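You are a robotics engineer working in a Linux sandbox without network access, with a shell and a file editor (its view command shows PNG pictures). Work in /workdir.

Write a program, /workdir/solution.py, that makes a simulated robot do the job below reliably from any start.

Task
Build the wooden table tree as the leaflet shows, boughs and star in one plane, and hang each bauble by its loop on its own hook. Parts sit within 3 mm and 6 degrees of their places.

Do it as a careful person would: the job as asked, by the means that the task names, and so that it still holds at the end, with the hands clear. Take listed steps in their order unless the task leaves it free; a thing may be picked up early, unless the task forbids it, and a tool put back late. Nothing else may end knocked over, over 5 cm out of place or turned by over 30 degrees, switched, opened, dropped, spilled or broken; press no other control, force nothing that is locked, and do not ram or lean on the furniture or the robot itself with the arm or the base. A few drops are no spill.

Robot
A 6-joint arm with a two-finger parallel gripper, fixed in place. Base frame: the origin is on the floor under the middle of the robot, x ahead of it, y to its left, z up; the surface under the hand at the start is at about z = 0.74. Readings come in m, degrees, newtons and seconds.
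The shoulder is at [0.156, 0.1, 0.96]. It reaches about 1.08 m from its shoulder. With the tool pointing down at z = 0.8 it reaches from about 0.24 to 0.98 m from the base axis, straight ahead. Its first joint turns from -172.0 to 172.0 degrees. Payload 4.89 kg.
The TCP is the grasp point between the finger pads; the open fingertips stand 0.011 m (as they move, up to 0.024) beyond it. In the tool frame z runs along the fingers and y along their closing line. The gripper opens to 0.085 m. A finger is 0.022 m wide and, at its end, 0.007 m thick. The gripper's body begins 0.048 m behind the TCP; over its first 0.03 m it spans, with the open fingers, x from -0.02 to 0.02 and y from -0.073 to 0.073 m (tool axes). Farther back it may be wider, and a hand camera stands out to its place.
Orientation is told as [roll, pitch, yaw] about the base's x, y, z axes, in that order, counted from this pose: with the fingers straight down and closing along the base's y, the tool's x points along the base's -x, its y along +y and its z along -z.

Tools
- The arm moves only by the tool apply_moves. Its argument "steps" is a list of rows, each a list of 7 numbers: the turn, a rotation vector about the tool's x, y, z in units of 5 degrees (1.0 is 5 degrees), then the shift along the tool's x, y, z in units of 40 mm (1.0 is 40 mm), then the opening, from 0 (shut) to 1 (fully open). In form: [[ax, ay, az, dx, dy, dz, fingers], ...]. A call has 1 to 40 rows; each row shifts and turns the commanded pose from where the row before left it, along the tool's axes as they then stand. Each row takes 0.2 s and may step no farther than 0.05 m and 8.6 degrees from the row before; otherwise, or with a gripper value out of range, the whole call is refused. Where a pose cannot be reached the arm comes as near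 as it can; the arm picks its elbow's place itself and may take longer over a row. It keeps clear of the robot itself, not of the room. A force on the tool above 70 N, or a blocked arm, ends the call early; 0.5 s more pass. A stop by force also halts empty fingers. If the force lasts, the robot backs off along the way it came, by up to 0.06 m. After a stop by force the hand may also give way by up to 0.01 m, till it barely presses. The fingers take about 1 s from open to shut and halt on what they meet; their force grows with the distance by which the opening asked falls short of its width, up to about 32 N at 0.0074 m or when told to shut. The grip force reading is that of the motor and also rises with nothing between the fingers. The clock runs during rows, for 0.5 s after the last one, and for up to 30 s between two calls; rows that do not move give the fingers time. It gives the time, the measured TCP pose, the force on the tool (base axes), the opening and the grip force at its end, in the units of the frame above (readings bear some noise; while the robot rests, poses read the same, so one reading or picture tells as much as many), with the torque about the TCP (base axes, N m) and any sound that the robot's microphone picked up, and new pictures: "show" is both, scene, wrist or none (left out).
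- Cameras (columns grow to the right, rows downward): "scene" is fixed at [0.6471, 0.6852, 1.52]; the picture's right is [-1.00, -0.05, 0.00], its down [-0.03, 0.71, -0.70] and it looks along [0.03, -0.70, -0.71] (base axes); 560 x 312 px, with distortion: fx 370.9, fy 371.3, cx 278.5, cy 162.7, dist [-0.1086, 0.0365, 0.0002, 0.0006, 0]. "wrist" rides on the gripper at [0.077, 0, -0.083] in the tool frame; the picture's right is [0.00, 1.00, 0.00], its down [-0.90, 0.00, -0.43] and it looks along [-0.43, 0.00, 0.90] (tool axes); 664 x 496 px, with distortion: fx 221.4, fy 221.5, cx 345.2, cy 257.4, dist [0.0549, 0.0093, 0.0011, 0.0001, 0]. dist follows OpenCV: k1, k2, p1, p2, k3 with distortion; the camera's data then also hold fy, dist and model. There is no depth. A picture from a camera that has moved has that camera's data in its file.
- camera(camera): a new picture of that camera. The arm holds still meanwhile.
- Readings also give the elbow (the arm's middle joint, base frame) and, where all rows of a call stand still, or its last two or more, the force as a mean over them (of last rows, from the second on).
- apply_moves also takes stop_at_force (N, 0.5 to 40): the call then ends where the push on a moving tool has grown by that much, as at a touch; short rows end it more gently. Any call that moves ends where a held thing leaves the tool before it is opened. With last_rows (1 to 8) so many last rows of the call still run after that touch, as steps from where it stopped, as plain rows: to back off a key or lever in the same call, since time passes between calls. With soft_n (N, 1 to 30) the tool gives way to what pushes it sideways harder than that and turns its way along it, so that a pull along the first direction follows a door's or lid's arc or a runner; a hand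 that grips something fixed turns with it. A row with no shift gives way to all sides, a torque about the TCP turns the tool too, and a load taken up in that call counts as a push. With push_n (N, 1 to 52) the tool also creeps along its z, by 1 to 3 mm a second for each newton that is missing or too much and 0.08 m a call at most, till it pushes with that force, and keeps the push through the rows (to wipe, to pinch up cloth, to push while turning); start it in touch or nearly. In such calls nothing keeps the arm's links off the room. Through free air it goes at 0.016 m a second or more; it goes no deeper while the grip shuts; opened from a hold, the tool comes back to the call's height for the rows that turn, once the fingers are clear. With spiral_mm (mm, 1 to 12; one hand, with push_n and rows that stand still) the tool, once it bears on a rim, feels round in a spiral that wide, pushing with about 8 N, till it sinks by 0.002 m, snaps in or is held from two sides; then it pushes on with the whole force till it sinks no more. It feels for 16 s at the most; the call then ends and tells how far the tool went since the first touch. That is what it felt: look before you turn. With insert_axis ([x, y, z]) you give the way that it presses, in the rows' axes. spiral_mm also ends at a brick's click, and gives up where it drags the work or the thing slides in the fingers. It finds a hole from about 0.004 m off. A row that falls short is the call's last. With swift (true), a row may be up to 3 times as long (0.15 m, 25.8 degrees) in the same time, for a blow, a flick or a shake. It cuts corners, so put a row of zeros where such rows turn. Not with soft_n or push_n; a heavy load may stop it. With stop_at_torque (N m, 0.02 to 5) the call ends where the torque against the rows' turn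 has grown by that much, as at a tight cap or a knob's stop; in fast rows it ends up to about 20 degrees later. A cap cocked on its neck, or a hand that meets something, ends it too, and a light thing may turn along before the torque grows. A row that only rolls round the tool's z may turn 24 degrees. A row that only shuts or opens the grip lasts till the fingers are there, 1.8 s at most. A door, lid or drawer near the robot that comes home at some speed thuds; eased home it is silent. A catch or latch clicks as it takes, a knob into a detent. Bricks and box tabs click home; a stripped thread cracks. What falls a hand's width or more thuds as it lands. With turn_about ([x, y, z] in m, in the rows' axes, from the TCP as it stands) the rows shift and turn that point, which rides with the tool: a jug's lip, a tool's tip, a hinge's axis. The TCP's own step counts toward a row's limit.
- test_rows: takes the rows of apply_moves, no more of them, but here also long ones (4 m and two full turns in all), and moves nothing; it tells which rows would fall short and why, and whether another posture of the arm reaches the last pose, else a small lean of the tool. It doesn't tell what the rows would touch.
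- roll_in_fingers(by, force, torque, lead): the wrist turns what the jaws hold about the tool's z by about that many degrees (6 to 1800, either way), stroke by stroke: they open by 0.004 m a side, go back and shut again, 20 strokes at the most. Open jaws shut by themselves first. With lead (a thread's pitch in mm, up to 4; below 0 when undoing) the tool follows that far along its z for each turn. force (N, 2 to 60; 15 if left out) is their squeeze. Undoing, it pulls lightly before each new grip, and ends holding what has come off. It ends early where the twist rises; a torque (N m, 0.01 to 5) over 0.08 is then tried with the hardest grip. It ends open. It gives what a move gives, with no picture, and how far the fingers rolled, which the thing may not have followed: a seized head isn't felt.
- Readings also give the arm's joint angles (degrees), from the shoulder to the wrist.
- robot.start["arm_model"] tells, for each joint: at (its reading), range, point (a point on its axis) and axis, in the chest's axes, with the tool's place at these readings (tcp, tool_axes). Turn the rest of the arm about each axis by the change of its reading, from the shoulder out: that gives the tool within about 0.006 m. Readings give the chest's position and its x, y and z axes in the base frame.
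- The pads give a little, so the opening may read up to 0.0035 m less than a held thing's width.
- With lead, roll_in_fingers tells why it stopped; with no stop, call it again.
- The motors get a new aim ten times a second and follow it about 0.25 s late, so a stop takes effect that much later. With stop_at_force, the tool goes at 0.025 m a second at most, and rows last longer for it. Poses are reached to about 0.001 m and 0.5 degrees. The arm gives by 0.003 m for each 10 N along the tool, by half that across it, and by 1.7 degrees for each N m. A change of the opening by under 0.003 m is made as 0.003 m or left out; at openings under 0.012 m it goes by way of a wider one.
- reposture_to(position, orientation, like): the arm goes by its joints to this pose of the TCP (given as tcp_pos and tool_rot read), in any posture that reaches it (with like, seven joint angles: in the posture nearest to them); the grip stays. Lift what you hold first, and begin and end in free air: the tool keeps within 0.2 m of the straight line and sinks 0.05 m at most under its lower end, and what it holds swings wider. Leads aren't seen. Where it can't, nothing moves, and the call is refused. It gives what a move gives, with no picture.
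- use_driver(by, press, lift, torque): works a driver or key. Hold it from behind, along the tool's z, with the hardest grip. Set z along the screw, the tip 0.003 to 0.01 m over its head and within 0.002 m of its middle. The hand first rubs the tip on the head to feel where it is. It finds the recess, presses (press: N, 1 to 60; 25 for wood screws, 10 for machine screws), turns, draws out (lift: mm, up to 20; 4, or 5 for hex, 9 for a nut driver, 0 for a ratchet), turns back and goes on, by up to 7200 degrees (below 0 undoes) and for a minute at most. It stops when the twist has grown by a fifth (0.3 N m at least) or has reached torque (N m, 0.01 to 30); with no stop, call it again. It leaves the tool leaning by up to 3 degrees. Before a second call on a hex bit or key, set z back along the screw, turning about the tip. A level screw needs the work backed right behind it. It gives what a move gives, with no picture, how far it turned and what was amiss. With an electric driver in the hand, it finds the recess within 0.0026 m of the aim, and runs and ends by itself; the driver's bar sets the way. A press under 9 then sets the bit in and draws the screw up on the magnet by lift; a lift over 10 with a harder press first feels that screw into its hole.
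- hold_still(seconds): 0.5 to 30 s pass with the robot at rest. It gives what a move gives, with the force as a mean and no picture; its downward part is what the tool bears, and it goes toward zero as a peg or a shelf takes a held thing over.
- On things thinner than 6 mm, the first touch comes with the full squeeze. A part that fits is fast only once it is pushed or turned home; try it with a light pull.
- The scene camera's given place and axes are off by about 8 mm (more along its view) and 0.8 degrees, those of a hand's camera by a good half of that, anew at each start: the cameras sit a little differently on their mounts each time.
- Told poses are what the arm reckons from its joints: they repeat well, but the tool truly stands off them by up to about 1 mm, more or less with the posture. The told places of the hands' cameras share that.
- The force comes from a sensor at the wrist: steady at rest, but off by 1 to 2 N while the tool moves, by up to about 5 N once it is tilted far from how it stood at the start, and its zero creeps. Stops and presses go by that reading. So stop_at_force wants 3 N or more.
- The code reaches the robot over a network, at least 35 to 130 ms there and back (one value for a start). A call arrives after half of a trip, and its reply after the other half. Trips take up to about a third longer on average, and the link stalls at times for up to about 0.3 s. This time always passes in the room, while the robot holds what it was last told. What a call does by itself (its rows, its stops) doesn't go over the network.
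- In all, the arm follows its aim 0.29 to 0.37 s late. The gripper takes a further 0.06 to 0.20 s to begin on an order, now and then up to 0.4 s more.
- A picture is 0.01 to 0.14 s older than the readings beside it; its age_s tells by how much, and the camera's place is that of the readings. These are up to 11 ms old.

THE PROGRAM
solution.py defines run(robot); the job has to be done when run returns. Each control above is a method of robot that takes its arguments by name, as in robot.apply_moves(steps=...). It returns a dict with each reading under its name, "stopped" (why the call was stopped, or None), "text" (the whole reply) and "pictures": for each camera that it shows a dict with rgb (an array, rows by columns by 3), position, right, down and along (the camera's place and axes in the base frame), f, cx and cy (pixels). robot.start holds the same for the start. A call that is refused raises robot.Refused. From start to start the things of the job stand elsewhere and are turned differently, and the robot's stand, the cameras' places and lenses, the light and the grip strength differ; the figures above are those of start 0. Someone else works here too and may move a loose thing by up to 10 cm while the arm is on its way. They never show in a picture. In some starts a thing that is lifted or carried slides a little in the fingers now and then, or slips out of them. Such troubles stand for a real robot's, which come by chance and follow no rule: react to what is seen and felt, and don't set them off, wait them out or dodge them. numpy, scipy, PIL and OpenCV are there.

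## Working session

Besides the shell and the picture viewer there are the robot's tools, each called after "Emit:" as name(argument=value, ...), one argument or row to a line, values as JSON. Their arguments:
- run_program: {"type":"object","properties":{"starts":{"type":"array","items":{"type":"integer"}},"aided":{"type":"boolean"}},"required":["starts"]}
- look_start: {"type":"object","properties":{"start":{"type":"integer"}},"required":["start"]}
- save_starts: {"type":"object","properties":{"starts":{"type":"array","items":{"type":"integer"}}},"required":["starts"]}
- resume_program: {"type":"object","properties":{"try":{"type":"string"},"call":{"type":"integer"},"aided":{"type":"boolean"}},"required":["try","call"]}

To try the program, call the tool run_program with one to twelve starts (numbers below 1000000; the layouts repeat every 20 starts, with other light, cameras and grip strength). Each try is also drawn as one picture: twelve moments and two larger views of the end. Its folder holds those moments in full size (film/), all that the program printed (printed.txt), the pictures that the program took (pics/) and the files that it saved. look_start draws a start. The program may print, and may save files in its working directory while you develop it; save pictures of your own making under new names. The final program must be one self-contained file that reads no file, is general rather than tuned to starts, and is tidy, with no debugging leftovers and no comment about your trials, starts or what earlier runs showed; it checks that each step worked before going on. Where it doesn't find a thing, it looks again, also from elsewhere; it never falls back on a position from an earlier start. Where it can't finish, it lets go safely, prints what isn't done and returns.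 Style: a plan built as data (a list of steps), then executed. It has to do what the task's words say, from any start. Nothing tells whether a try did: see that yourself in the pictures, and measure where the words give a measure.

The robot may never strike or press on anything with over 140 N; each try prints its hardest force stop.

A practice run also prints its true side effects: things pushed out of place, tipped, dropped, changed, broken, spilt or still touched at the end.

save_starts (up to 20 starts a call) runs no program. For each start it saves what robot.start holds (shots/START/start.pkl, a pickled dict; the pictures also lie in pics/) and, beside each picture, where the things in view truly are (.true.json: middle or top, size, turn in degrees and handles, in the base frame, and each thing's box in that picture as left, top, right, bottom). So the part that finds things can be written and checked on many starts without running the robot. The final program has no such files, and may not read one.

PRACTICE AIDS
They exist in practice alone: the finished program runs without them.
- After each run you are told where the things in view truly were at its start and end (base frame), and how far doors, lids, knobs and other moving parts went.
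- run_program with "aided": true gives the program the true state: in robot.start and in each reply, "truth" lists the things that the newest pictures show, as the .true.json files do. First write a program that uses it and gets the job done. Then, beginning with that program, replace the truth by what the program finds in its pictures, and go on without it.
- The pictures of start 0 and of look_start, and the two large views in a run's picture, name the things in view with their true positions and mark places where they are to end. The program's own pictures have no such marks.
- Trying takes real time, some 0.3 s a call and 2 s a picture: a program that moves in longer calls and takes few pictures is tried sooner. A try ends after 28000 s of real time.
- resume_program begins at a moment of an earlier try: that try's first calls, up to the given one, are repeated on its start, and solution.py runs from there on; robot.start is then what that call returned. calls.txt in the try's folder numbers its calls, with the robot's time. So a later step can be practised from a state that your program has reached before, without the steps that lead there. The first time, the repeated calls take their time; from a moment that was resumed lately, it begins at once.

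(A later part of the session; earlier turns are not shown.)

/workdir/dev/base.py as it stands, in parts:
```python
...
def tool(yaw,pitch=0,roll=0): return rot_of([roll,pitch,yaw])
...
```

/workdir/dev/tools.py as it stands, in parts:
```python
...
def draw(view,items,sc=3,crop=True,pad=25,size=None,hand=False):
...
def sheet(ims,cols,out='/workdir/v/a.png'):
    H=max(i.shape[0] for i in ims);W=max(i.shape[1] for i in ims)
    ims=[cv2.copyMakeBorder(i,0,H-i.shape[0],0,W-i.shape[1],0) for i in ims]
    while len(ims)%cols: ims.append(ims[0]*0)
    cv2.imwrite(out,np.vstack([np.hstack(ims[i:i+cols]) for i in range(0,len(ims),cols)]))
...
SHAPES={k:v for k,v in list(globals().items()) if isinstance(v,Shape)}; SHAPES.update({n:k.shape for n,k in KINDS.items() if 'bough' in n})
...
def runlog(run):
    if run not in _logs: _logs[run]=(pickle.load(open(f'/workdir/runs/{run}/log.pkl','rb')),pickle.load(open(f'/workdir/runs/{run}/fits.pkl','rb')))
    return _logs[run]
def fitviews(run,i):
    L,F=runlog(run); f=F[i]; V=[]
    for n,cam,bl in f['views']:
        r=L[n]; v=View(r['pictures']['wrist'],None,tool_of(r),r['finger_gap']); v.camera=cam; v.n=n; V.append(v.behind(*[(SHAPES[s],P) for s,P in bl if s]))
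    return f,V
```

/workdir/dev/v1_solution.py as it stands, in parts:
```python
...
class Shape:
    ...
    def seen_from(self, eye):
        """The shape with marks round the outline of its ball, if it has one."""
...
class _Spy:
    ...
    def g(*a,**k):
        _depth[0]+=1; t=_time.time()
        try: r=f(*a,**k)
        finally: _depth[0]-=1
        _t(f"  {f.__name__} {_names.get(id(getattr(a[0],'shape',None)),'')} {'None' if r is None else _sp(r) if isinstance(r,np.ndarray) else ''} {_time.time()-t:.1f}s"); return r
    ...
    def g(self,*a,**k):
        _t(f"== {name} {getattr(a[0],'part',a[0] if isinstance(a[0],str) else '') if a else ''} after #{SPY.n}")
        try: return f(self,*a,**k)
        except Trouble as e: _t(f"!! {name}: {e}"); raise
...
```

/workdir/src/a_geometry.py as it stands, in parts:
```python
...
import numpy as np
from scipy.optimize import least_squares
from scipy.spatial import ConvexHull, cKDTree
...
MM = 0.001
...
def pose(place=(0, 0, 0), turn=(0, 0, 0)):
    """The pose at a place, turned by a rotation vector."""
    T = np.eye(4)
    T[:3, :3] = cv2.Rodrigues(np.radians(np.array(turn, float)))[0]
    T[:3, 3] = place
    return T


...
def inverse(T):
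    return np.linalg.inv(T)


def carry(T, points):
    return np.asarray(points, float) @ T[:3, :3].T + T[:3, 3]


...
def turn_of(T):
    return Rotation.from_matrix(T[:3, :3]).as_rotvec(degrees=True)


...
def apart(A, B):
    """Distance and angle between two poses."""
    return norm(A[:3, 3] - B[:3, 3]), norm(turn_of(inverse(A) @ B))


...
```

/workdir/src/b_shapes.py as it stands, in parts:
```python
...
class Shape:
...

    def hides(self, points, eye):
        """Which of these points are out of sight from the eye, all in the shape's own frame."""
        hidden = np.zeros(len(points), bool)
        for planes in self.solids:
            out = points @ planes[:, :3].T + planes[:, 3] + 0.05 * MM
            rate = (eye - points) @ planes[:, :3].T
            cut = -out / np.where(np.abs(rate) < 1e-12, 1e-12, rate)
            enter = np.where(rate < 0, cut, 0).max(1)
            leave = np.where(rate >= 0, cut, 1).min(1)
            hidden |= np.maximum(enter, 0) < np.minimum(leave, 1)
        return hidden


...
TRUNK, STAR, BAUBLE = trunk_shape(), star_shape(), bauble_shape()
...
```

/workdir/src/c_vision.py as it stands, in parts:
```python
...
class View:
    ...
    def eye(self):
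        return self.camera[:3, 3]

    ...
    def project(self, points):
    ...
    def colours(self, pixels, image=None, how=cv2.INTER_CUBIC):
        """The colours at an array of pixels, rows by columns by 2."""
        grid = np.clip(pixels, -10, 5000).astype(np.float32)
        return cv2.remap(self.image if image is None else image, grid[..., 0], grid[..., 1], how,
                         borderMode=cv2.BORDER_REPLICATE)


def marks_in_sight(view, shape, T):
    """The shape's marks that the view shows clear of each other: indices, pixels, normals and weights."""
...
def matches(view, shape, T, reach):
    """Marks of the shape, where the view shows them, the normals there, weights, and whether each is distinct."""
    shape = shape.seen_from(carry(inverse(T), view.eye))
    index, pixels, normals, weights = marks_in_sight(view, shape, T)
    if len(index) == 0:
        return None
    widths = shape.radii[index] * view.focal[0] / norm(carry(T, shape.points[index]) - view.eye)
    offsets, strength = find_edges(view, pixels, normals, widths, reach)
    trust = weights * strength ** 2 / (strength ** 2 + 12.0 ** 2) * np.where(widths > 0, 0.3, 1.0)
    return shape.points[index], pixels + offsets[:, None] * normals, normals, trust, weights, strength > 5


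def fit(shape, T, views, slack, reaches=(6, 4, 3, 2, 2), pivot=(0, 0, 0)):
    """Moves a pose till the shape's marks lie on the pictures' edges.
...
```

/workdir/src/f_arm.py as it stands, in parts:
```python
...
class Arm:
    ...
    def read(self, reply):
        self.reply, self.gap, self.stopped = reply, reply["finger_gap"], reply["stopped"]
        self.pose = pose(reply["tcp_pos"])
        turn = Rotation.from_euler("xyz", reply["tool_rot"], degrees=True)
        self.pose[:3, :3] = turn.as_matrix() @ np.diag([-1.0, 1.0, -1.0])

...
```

View /workdir/v/a.png

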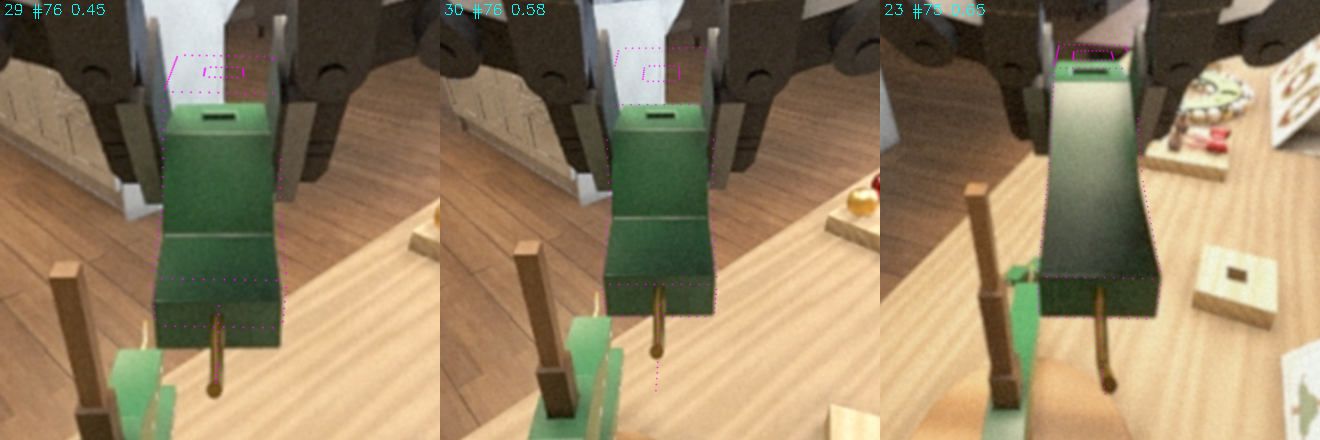

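```bash
cd /workdir && python3 - <<'E'
p='/workdir/src/c_vision.py'; s=open(p).read()
s=s.rstrip('\n')+'''


def best_fit(shape, starts, views, slack, pivot=(0, 0, 0)):
    return max((fit(shape, T, views, slack, pivot=pivot) for T in starts), key=lambda found: found.support)


def edge_tensor(view):
    """For each pixel the squared colour slopes, from which the slope in any direction follows."""
    down, right = np.gradient(cv2.GaussianBlur(view.image, (0, 0), 0.7), axis=(0, 1))
    return cv2.GaussianBlur(np.dstack([(right * right).sum(2), (right * down).sum(2), (down * down).sum(2)]), (0, 0), 0.8)


def scan(shape, T, views, spans, pivot=(0, 0, 0), count=8):
    """From a grid of poses round T, those where the marks lie best on edges; spans lists its steps as in slack."""
    grid = np.stack(np.meshgrid(*spans, indexing="ij"), -1)
    steps, poses = grid.reshape(-1, 6), np.tile(np.eye(4), (grid[..., 0].size, 1, 1))
    poses[:, :3, :3], poses[:, :3, 3] = Rotation.from_rotvec(steps[:, 3:], degrees=True).as_matrix(), steps[:, :3] * MM
    poses = T @ pose(pivot) @ poses @ pose(-np.array(pivot, float))
    scores = np.zeros(len(poses))
    for view in views:
        outline = shape.seen_from(carry(inverse(T), view.eye))
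        index, _, normals, weights = (column[::2] for column in marks_in_sight(view, outline, T))
        if len(index):
            points = (poses[:, :3, :3] @ outline.points[index].T + poses[:, :3, 3:]).swapaxes(1, 2)
            tensor = view.colours(view.project(points), edge_tensor(view), cv2.INTER_LINEAR)
            x, y = normals.T
            slope = np.sqrt(np.abs(np.sum(tensor * np.c_[x * x, 2 * x * y, y * y], 2)))
            scores += slope / (slope + 5) @ (weights / np.sqrt(np.bincount(outline.lines[index])[outline.lines[index]]))
    peaks = np.flatnonzero(scores >= maximum_filter(scores.reshape(grid.shape[:-1]), 3).ravel())
    return poses[peaks[np.argsort(-scores[peaks])[:count]]]
'''
open(p,'w').write(s)
p='/workdir/src/a_geometry.py'; s=open(p).read()
s=s.replace('from scipy.optimize','from scipy.ndimage import maximum_filter\nfrom scipy.optimize')
open(p,'w').write(s)
E
cat > dev/t23.py <<'E'
exec(open('dev/tools.py').read())
import time,re
rng=np.random.default_rng(int(sys.argv[1]))
SP=(np.arange(-8,8.1,2),[0],np.arange(-20,4.1,1.2),[0],np.arange(-18,18.1,1.5),[0])
for run in sys.argv[2:]:
    L,F=runlog(run)
    for i,f in enumerate(F):
        if len(f['views'])==1 and f['slack'][1]==2 and f['slack'][0]<=2 and f['shape']!='BAUBLE':
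            f,V=fitviews(run,i); sh=SHAPES[f['shape']]; T0=f['pose']; pv=carry(inverse(T0),V[0].tool[:3,3]+0.015*V[0].tool[:3,2]); out=f"{run[4:]} {i} {f['shape'][:6]} {f['support']:.2f}"
            for k in range(3):
                T=T0 if k==0 else T0@inverse(pose(pv)@pose((rng.uniform(-2,2)*MM,0,-rng.uniform(3,13)*MM),(0,rng.uniform(-10,10),0))@pose(-pv))
                if f['support']<.6 and k: break
                t=time.time(); pv2=carry(inverse(T),V[0].tool[:3,3]+0.015*V[0].tool[:3,2]); S=scan(sh,T,V,SP,pv2); t1=time.time()-t
                fs=[fit(sh,P,V,(3,2,3,2,3,2),(4,3,2,2),pv2) for P in S]; b=int(np.argmax([g.support for g in fs])); D=inverse(T0)@fs[b].pose
                wrong=[g.support for g in fs if apart(g.pose,fs[b].pose)[0]>.002]
                out+=f" | r{b} {fs[b].support:.2f}/{max(wrong or [0]):.2f} {D[0,3]*1000:.1f} {D[2,3]*1000:.1f} {turn_of(D)[1]:.1f}"
            print(out,f'{t1:.1f}s {time.time()-t:.1f}s')
E
(python3 dev/t23.py 0 010_start0 011_start1 011_start2 > /tmp/a & python3 dev/t23.py 1 011_start4 011_start5 > /tmp/b; wait); cat /tmp/a /tmp/b
```

```text
start0 7 TRUNK 0.91 | r0 0.92/0.62 0.5 -0.4 0.3 | r0 0.90/0.79 0.2 -0.0 -0.2 | r3 0.92/0.76 0.5 -0.2 -0.6 0.1s 0.2s
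start0 15 long b 0.82 | r0 0.79/0.72 0.2 -0.2 -0.1 | r0 0.79/0.68 0.2 -0.2 -0.1 | r4 0.80/0.68 0.2 -0.2 -0.0 0.1s 0.4s
start0 22 medium 0.86 | r0 0.86/0.60 0.5 -0.1 -0.2 | r0 0.86/0.61 0.4 -0.1 -0.2 | r0 0.86/0.61 0.4 -0.1 -0.1 0.1s 0.3s
start0 29 short  0.82 | r0 0.83/0.55 1.1 -0.2 -0.6 | r2 0.72/0.65 -1.7 -1.8 3.7 | r1 0.83/0.52 -0.1 0.0 0.1 0.1s 0.3s
start0 36 STAR 0.71 | r0 0.79/0.70 0.9 -0.3 -0.0 | r1 0.79/0.69 1.0 -0.4 -0.0 | r1 0.80/0.66 0.9 -0.4 0.0 0.0s 0.2s
start1 7 TRUNK 0.88 | r5 0.94/0.85 1.1 -1.1 -0.3 | r3 0.95/0.95 -3.6 -0.9 3.2 | r0 0.95/0.93 0.6 -0.8 0.6 0.1s 0.2s
start1 15 long b 0.87 | r0 0.87/0.47 -0.0 -0.0 0.0 | r0 0.87/0.68 -0.0 -0.0 0.0 | r0 0.87/0.69 -0.0 -0.0 0.0 0.1s 0.4s
start1 23 medium 0.89 | r0 0.90/0.65 0.0 -0.0 0.0 | r0 0.90/0.60 0.1 -0.1 0.0 | r0 0.90/0.65 0.0 -0.0 0.0 0.1s 0.3s
start1 30 short  0.86 | r0 0.89/0.61 0.8 -0.3 -0.2 | r0 0.91/0.58 0.6 -0.3 -0.2 | r0 0.90/0.57 0.6 -0.3 -0.1 0.0s 0.2s
start2 7 TRUNK 0.87 | r1 0.88/0.84 -0.8 1.0 -0.7 | r4 0.93/0.83 0.3 -0.2 -0.5 | r0 0.87/0.71 -0.1 -0.0 0.8 0.1s 0.2s
start4 7 TRUNK 0.87 | r0 0.94/0.66 -0.7 0.7 0.2 | r0 0.94/0.85 -0.7 0.7 0.2 | r0 0.94/0.84 -0.7 0.7 0.2 0.1s 0.2s
start4 15 long b 0.85 | r0 0.86/0.75 -0.3 -0.1 0.3 | r0 0.86/0.75 -0.2 -0.1 0.3 | r0 0.86/0.69 -0.2 -0.1 0.3 0.1s 0.4s
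start4 22 medium 0.44 | r0 0.88/0.68 -2.4 -7.2 6.7 0.1s 0.3s
start5 7 TRUNK 0.86 | r0 0.94/0.67 -0.8 0.9 0.9 | r0 0.93/0.87 -0.9 1.1 0.6 | r1 0.97/0.70 -0.5 0.6 0.3 0.1s 0.2s
start5 15 long b 0.89 | r0 0.89/0.72 0.0 0.1 -0.1 | r0 0.89/0.72 0.0 0.1 -0.1 | r2 0.73/0.66 4.1 0.4 0.1 0.1s 0.4s
start5 22 medium 0.81 | r0 0.83/0.61 0.2 -0.0 -0.1 | r0 0.83/0.59 0.2 -0.0 -0.1 | r0 0.83/0.57 0.2 -0.0 -0.1 0.1s 0.3s
start5 29 short  0.45 | r1 0.87/0.75 -1.0 -10.8 6.6 0.1s 0.3s
```

```bash
cd /workdir && python3 - <<'E'
p='/workdir/src/c_vision.py'; s=open(p).read()
s=s.replace('''    return shape.points[index], pixels + offsets[:, None] * normals, normals, trust, weights, strength > 5
''','''    return (shape.points[index], pixels + offsets[:, None] * normals, normals, trust,
            weights * shape.says(index), strength > 5)
''')
s=s.replace("(weights / np.sqrt(np.bincount(outline.lines[index])[outline.lines[index]]))","(weights * outline.says(index))")
open(p,'w').write(s)
p='/workdir/src/b_shapes.py'; s=open(p).read()
s=s.replace('''    def hides(self''','''    def says(self, index):
        """How much each of these marks has to say; those on one long line mostly repeat each other."""
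        return np.bincount(self.lines[index])[self.lines[index]] ** -0.5

    def hides(self''')
open(p,'w').write(s)
E
cat > dev/t23.py <<'E'
exec(open('dev/tools.py').read())
import time,re
rng=np.random.default_rng(int(sys.argv[1]))
SP=(np.arange(-4,4.1,1.33),[0],np.arange(-20,4.1,1.0),[0],np.arange(-18,18.1,1.2),[0])
for run in sys.argv[2:]:
    L,F=runlog(run)
    for i,f in enumerate(F):
        if len(f['views'])==1 and f['slack'][1]==2 and f['slack'][0]<=2 and f['shape']!='BAUBLE':
            f,V=fitviews(run,i); sh=SHAPES[f['shape']]; T0=f['pose']; pv=carry(inverse(T0),V[0].tool[:3,3]+0.008*V[0].tool[:3,2]); out=f"{run[4:]} {i} {f['shape'][:6]} {fit(sh,f['T'],V,f['slack']).support:.2f}"
            for k in range(4):
                T=T0 if k==0 else T0@inverse(pose(pv)@pose((rng.uniform(-2,2)*MM,0,-rng.uniform(3,13)*MM),(0,rng.uniform(-10,10),0))@pose(-pv))
                if f['support']<.6 and k: break
                t=time.time(); pv2=carry(inverse(T),V[0].tool[:3,3]+0.008*V[0].tool[:3,2]); S=scan(sh,T,V,SP,pv2,16); t1=time.time()-t
                fs=[fit(sh,P,V,(1.5,2,3,2,3,2),(4,3,2,2),pv2) for P in S]; b=int(np.argmax([g.support for g in fs])); D=inverse(T0)@fs[b].pose
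                wrong=[g.support for g in fs if apart(g.pose,fs[b].pose)[0]>.002]
                out+=f" | r{b} {fs[b].support:.2f}/{max(wrong or [0]):.2f} {D[0,3]*1000:.1f} {D[2,3]*1000:.1f} {turn_of(D)[1]:.1f}"
            print(out.replace('0.','.'),f'{time.time()-t:.1f}s')
E
(python3 dev/t23.py 0 010_start0 011_start1 011_start2 > /tmp/a & python3 dev/t23.py 1 011_start4 011_start5 > /tmp/b; wait); cat /tmp/a /tmp/b
python3 - <<'E'
exec(open('/workdir/dev/tools.py').read())
ims=[]
for run in ('010_start0','011_start1','011_start4','011_start5'):
    f,V=fitviews(run,7); im=draw(V[0],[(TRUNK,f['pose'])],sc=3,crop=False); ims.append(im[140*3:490*3,295*3:395*3][::-1,::-1])
sheet(ims,4)
E
```

```text
start0 7 TRUNK .90 | r0 .89/.81 .2 -.0 -.2 | r0 .91/.87 .5 -.4 .3 | r3 .89/.71 .3 -.1 -.3 | r1 .91/.67 .5 -.4 .3 0.3s
start0 15 long b .78 | r6 .68/.63 5.3 -1.6 1.2 | r0 .75/.60 .2 -.1 -.1 | r0 .75/.62 .2 -.2 -.1 | r0 .75/.67 .2 -.2 -.1 0.7s
start0 22 medium .86 | r0 .86/.61 .4 -.1 -.1 | r0 .86/.60 .5 -.1 -.2 | r0 .86/.61 .4 -.1 -.2 | r0 .86/.59 .4 -.1 -.2 0.7s
start0 29 short  .82 | r0 .84/.53 .4 -.1 -.2 | r0 .85/.52 .3 -.1 -.2 | r0 .81/.61 1.0 -.2 -.5 | r0 .80/.56 1.0 -.2 -.5 0.4s
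start0 36 STAR .71 | r0 .79/.74 .9 -.4 -.0 | r3 .77/.71 1.2 -.9 1.3 | r0 .80/.72 .9 -.3 -.0 | r1 .72/.70 -14.1 1.5 2.5 0.3s
start1 7 TRUNK .83 | r0 .94/.74 .7 -.8 .5 | r2 .95/.92 -3.7 -.6 2.8 | r6 .95/.94 -3.5 -.9 3.1 | r1 .94/.94 .6 -.8 .7 0.4s
start1 15 long b .85 | r0 .85/.66 -.0 -.0 .0 | r0 .85/.62 -.0 -.0 .0 | r0 .84/.66 -.0 -.0 .0 | r0 .85/.67 -.0 -.0 .0 0.6s
start1 23 medium .89 | r0 .90/.60 .0 -.0 .0 | r0 .90/.62 .0 -.0 .0 | r0 .90/.61 -.0 -.0 .0 | r0 .90/.63 .0 -.0 .0 0.6s
start1 30 short  .87 | r0 .90/.60 .5 -.2 -.0 | r0 .91/.63 .9 -.3 -.3 | r0 .91/.50 1.2 -.4 -.5 | r1 .91/.53 1.4 -.5 -.6 0.4s
start2 7 TRUNK .82 | r2 .86/.81 -.3 .2 .4 | r2 .82/.79 -.8 1.2 -1.0 | r0 .82/.63 -.1 .0 .7 | r2 .83/.81 -.1 -.0 .7 0.3s
start4 7 TRUNK .83 | r1 .93/.72 -.7 .7 .2 | r0 .93/.80 -.7 .7 .1 | r1 .91/.84 -.7 .7 -.1 | r4 .95/.82 -.6 .7 -.1 0.4s
start4 15 long b .82 | r0 .84/.73 -.3 -.1 .3 | r0 .84/.64 -.3 -.1 .3 | r0 .83/.73 -.3 -.1 .3 | r0 .84/.72 -.3 -.1 .3 0.7s
start4 22 medium .41 | r0 .87/.67 -2.3 -7.3 6.7 0.5s
start5 7 TRUNK .80 | r0 .94/.78 -.8 .9 .9 | r0 .91/.67 -.7 .8 .7 | r0 .92/.70 -1.0 1.1 1.3 | r0 .91/.70 -1.0 1.1 1.3 0.3s
start5 15 long b .86 | r0 .87/.69 .0 .1 -.1 | r0 .86/.69 .0 .1 -.1 | r0 .86/.68 .0 .1 -.1 | r0 .87/.64 .0 .1 -.1 0.7s
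start5 22 medium .80 | r0 .81/.65 .2 -.0 -.1 | r0 .82/.59 .3 -.0 -.2 | r0 .81/.63 .2 -.0 -.2 | r0 .82/.66 .3 -.0 -.2 0.7s
start5 29 short  .46 | r0 .89/.75 -1.2 -1.7 6.7 0.5s
```

View /workdir/v/a.png

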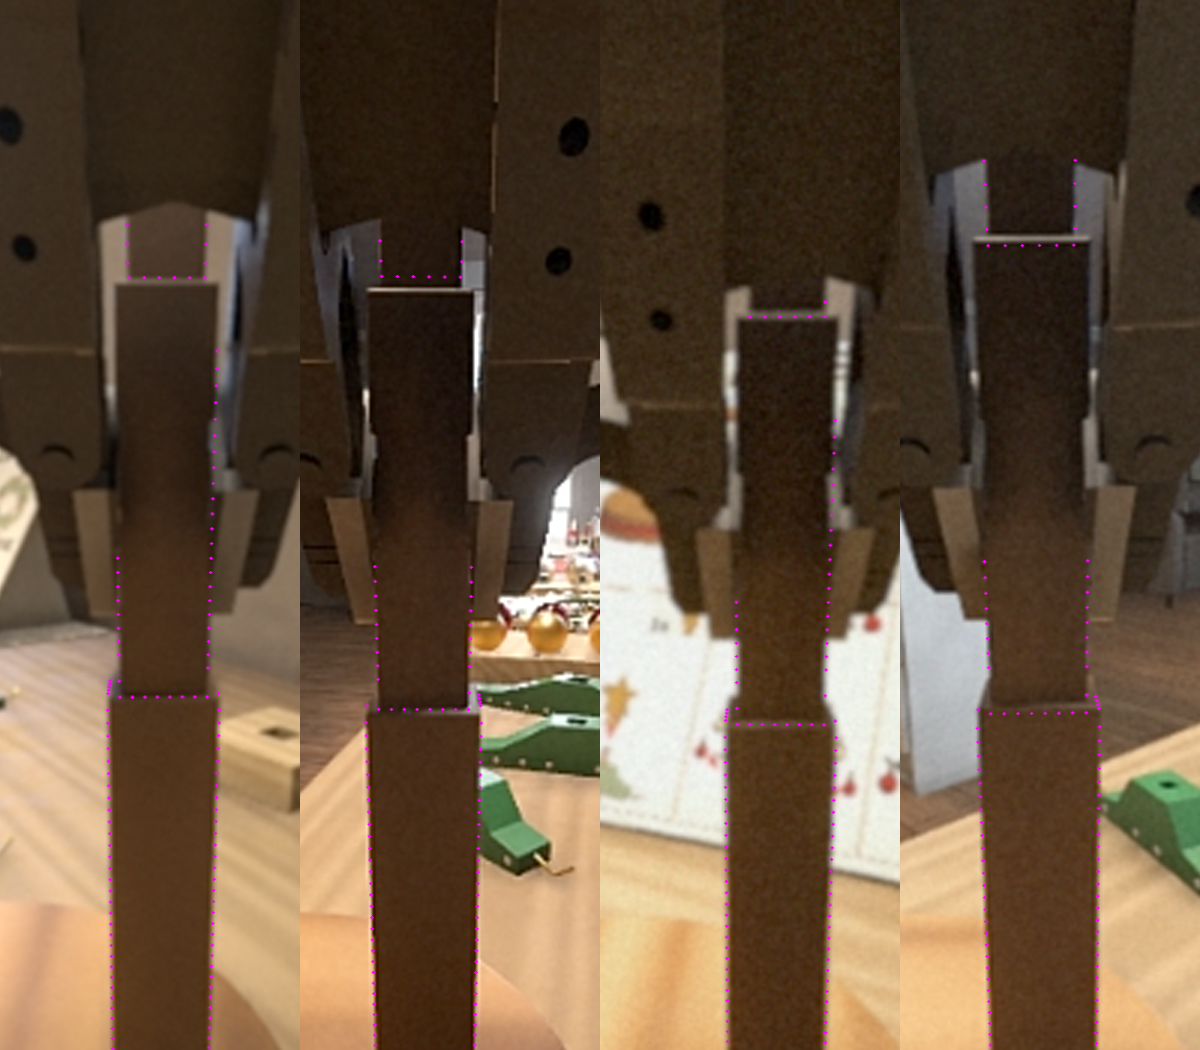

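```bash
cd /workdir && wc -l src/*.py && cat src/a_geometry.py src/b_shapes.py
```

```text
   99 src/a_geometry.py
  179 src/b_shapes.py
  212 src/c_vision.py
   47 src/d_calibration.py
  121 src/d_finding.py
  126 src/e_room.py
   64 src/f_arm.py
  128 src/g_plan.py
  331 src/h_job.py
 1307 total
"""Builds the wooden table tree and hangs its baubles.

Every part is measured with the hand camera just before it is taken, again in the fingers, and once
more after it has been let go. Lengths are in metres and angles in degrees; a pose is a 4 x 4 matrix.
"""
import copy
import dataclasses
import functools
import heapq
import itertools
import math

import cv2
import numpy as np
from scipy.ndimage import maximum_filter
from scipy.optimize import least_squares
from scipy.spatial import ConvexHull, cKDTree
from scipy.spatial.transform import Rotation

MM = 0.001
TABLE = 0.74
X, Y, Z = np.eye(3)


class Trouble(Exception):
    """A step did not work out."""


# ---------------------------------------------------------------- poses

def pose(place=(0, 0, 0), turn=(0, 0, 0)):
    """The pose at a place, turned by a rotation vector."""
    T = np.eye(4)
    T[:3, :3] = cv2.Rodrigues(np.radians(np.array(turn, float)))[0]
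    T[:3, 3] = place
    return T


def upright(place, yaw):
    return pose(place, (0, 0, yaw))


def tool_pose(place, yaw, lean=0.0):
    """The hand pointing down and leaning ahead along yaw; its camera is behind, looking that way."""
    return upright(place, yaw) @ pose(turn=(0, 180 - lean, 0))


def inverse(T):
    return np.linalg.inv(T)


def carry(T, points):
    return np.asarray(points, float) @ T[:3, :3].T + T[:3, 3]


def shifted(T, by):
    T = T.copy()
    T[:3, 3] += by
    return T


def turn_of(T):
    return Rotation.from_matrix(T[:3, :3]).as_rotvec(degrees=True)


def yaw_of(T):
    return math.degrees(math.atan2(T[1, 0], T[0, 0]))


def tilt_of(T):
    return math.degrees(math.acos(np.clip(T[2, 2], -1, 1)))


def heading(yaw):
    return np.array([math.cos(math.radians(yaw)), math.sin(math.radians(yaw)), 0.0])


def wrap(angle, period=360.0):
    return (angle + period / 2) % period - period / 2


def norm(v):
    return np.linalg.norm(v, axis=-1)


def unit(v):
    return v / np.maximum(norm(v), 1e-12)[..., None]


def apart(A, B):
    """Distance and angle between two poses."""
    return norm(A[:3, 3] - B[:3, 3]), norm(turn_of(inverse(A) @ B))


def between(A, B, share):
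    T = A @ pose(turn=turn_of(inverse(A) @ B) * share)
    T[:3, 3] = A[:3, 3] + (B[:3, 3] - A[:3, 3]) * share
    return T


# ---------------------------------------------------------------- the parts' shapes
# A part's origin is the middle of its underside (a bauble's: of its ball), z is up, x is lengthwise.

class Shape:
    """Marks along the edges and wires one can see, convex solids that hide them, and boxes to keep clear of.

    It is put together in mm.
    """

    def __init__(self, ball=0.0):
        self.ball, self.solids, self.bulk = ball, [], []
        self.points, self.tangents = np.zeros((0, 3)), np.zeros((0, 3))
        self.radii, self.lines = np.zeros(0), np.zeros(0, int)

    def solid(self, corners):
        self.solids.append(np.unique(ConvexHull(np.array(corners) * MM).equations.round(7), axis=0))
        return self

    def block(self, xs, ys, zs, turn=(0, 0, 0)):
        spans = np.array([xs, ys, zs]) * MM
        self.bulk.append((pose(turn=turn) @ pose(spans.mean(1)), np.ptp(spans, axis=1) / 2))
        return self

    def marks(self, points, tangents, radius=0.0):
        self.lines = np.r_[self.lines, np.full(len(points), len(self.points))]
        self.points = np.r_[self.points, points * MM]
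        self.tangents = np.r_[self.tangents, unit(tangents)]
        self.radii = np.r_[self.radii, np.full(len(points), radius * MM)]
        return self

    def line(self, *corners, radius=0.0, spacing=2.0):
        for a, b in zip(np.array(corners[:-1], float), np.array(corners[1:], float)):
            count = max(2, round(norm(b - a) / spacing))
            shares = (np.arange(count)[:, None] + 1) / (count + 1)
            self.marks(a + shares * (b - a), np.tile(b - a, (count, 1)), radius)
        return self

    def square(self, width, z, depth=None, spacing=2.0):
        x, y = width / 2, (depth or width) / 2
        return self.line((x, y, z), (-x, y, z), (-x, -y, z), (x, -y, z), (x, y, z), spacing=spacing)

    def box(self, width, depth, low, high, spacing=2.0):
        feet = list(itertools.product((-width / 2, width / 2), (-depth / 2, depth / 2)))
        for x, y in feet:
            self.line((x, y, low), (x, y, high), spacing=spacing)
        self.square(width, high, depth, spacing).block((-width / 2, width / 2), (-depth / 2, depth / 2), (low, high))
        return self.solid([(x, y, z) for x, y in feet for z in (low, high)])

    def slab(self, outline, pieces, thickness, creases):
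        """An outline in x and z, cut from a plank; pieces list the corners of its convex parts."""
        sides = (-thickness / 2, thickness / 2)
        for y in sides:
            self.line(*[(x, y, z) for x, z in outline + outline[:1]])
        for i in creases:
            self.line(*[(outline[i][0], y, outline[i][1]) for y in sides])
        for piece in pieces:
            self.solid([(outline[i][0], y, outline[i][1]) for i in piece for y in sides])
        return self

    def seen_from(self, eye):
        """The shape with marks round the outline of its ball, if it has one."""
        if not self.ball:
            return self
        towards, share = unit(eye), min(self.ball / norm(eye), 0.9)
        ring = circle(1, 40) @ np.linalg.svd(towards[None])[2][1:]
        outline = self.ball / MM * (share * towards + math.sqrt(1 - share ** 2) * ring)
        return copy.copy(self).marks(outline, np.cross(towards, ring))

    def says(self, index):
        """How much each of these marks has to say; those on one long line mostly repeat each other."""
        return np.bincount(self.lines[index])[self.lines[index]] ** -0.5

    def hides(self, points, eye):
        """Which of these points are out of sight from the eye, all in the shape's own frame."""
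        hidden = np.zeros(len(points), bool)
        for planes in self.solids:
            out = points @ planes[:, :3].T + planes[:, 3] + 0.05 * MM
            rate = (eye - points) @ planes[:, :3].T
            cut = -out / np.where(np.abs(rate) < 1e-12, 1e-12, rate)
            enter = np.where(rate < 0, cut, 0).max(1)
            leave = np.where(rate >= 0, cut, 1).min(1)
            hidden |= np.maximum(enter, 0) < np.minimum(leave, 1)
        return hidden


BEVEL = 0.3  # mm by which broken edges make a wooden part look narrower
FOOT_RADIUS, FOOT_HEIGHT, FOOT_FLOOR = 85 * MM, 36 * MM, 6 * MM
TRUNK_STEPS = ((20, 0, 82), (16, 82, 146), (12, 146, 210), (8, 210, 266))  # width, from, to in mm
TRUNK_HEIGHT, HOLDER_HEIGHT, HOLDER_FLOOR = 266 * MM, 30 * MM, 5 * MM
BOUGH_HEIGHT, BOUGH_WIDTH = 34 * MM, 24 * MM
HOOK = ((0, 7.0), (12.5, 4.0), (23.5, 10.0))  # root, dip and tip in mm: out from the bough's end, and up
BOARD_HEIGHT, BALL_RADIUS, BALL_SUNK = 26 * MM, 14 * MM, 4 * MM
LOOP_HEIGHT, LOOP_RADIUS = 24.8 * MM, 7.5 * MM
PACKING = [(colour, x * MM, y * MM) for colour, y in (("red", -85), ("silver", -29), ("blue", 27)) for x in (-30, 30)]
PACKING += [("gold", 0.0, 92 * MM)]  # what stands where on the board


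def circle(radius, count, first=0.0, last=360.0):
    angles = np.radians(np.linspace(first, last, count, endpoint=False))
    return radius * np.c_[np.cos(angles), np.sin(angles)]


def foot_shape(with_rim):
    shape = Shape().square(20.5, 36.3, spacing=1.5).solid([(x, y, z) for x, y in circle(82, 24) for z in (0, 35.4)])
    for turn in (0, 45, 90, 135):
        shape.block((-85, 85), (-35, 35), (0, 36), (0, 0, turn))
    if with_rim:
        rim = circle(83.4, 90)
        shape.marks(np.c_[rim, np.full(90, 35.5)], np.c_[-rim[:, 1], rim[:, 0], np.zeros(90)])
    return shape


def trunk_shape():
    shape = Shape()
    for width, low, high in TRUNK_STEPS:
        shape.box(width - BEVEL, width - BEVEL, low, high, spacing=2.5)
    return shape.square(20 - BEVEL, 0)


def bough_shape(half, hole):
    right = [(half, 0), (half, 11), (0.6 * half, 15.3), (16, 34)]
    outline = right + [(-x, z) for x, z in right[::-1]]
    shape = Shape().slab(outline, [(0, 1, 2, 5, 6, 7), (2, 3, 4, 5)], 24 - BEVEL, (0, 1, 3, 4, 6, 7))
    for side in (-1, 1):
        shape.line(*[(side * (half + out), 0, up) for out, up in HOOK], radius=1.2)
    for reach, top in ((half, 15), (0.6 * half, 24), (0.3 * half + 8, 34)):
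        shape.block((-reach, reach), (-12, 12), (0, top))
    return shape.block((-half - 25, half + 25), (-1.5, 1.5), (3, 11)).square(hole, 34, spacing=1.5)


def star_shape():
    left = [(-7.5, 53.6), (-28.3, 52.4), (-12.4, 39.3), (-17.4, 19.5), (-8, 25.3), (-8, 0)]
    outline = [(0, 72.7)] + left + [(-x, z) for x, z in left[::-1]]
    pieces = [(12, 0, 1), (1, 2, 3), (10, 11, 12), (3, 4, 5), (8, 9, 10), (5, 6, 7, 8), (1, 3, 5, 8, 10, 12)]
    shape = Shape().slab(outline, pieces, 14, (0, 2, 4, 6, 7, 9, 11))
    return shape.block((-8, 8), (-7, 7), (0, 73)).block((-29, 29), (-7, 7), (19, 54))


def bauble_shape():
    """The loop stands in the plane of y and z."""
    loop = circle(LOOP_RADIUS / MM, 30, -55, 245)
    ball = [(x * math.cos(t), y * math.cos(t), 13.8 * math.sin(t))
            for x, y in circle(13.8, 10) for t in np.radians([-80, -50, -17, 17, 50, 80])]
    flat = np.zeros(len(loop))
    shape = Shape(BALL_RADIUS).solid(ball).block((-13, 13), (-13, 13), (-13, 13)).block((-2, 2), (-8, 8), (13, 33))
    return shape.marks(np.c_[flat, loop] + (0, 0, LOOP_HEIGHT / MM), np.c_[flat, -loop[:, 1], loop[:, 0]], radius=0.7)


def finger_reach(gap):
    """How far the fingertips stand beyond the TCP at an opening."""
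    return (math.sqrt(57.0 ** 2 - (gap / MM / 2 - 5) ** 2) - 32) * MM


@functools.cache
def hand_shape(gap):
    """The gripper with its camera in the tool frame, a little stouter than it is."""
    shape, pad, tip = Shape(), gap / MM / 2, finger_reach(gap) / MM
    for side in (-1, 1):
        shape.solid([(x, side * y, z) for x in (-12, 12) for y, z in
                     ((pad - 0.5, tip + 1), (pad + 9, tip + 1), (pad + 14, tip - 38), (pad - 0.5, tip - 38))])
        shape.solid([(x, side * y, z) for x in (-20, 20) for y, z in
                     ((pad - 0.5, tip - 38), (pad + 34, tip - 44), (75, -80), (5, -80))])
        for half, thick, span in ((11, 9, (tip - 19, tip)), (11, 15, (tip - 40, tip - 19)), (20, 34, (-80, tip - 40))):
            shape.block((-half, half), (side * pad, side * (pad + thick)), span)
    shape.solid(list(itertools.product((-21, 21), (-40, 40), (-80, -56))))
    shape.solid(list(itertools.product((-38, 38), (-45, 45), (-150, -72))))
    shape.block((-21, 21), (-60, 60), (-95, -48)).block((-42, 42), (-45, 45), (-310, -73))
    return shape.block((-62, 0), (-21, 21), (-129, -73)).block((0, 103), (-22, 22), (-120, -73))


FOOT, FOOT_HOLE = foot_shape(True), foot_shape(False)
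TRUNK, STAR, BAUBLE = trunk_shape(), star_shape(), bauble_shape()
HOLDER = Shape().box(80, 80, 0, 30, spacing=4)
BOARD = Shape().box(116, 250, 0, 26, spacing=6)
TABLETOP = Shape().block((-2000, 2000), (-2000, 2000), (-100, 0))
LEAFLET_LEAN = 30  # it leans back along its y from its front edge, with the wall behind it
LEAFLET = (Shape().block((-225, 225), (-8, 40), (0, 316), (-LEAFLET_LEAN, 0, 0))
           .block((-225, 225), (0, 200), (0, 20)).block((-1000, 1000), (215, 400), (0, 1500)))
```

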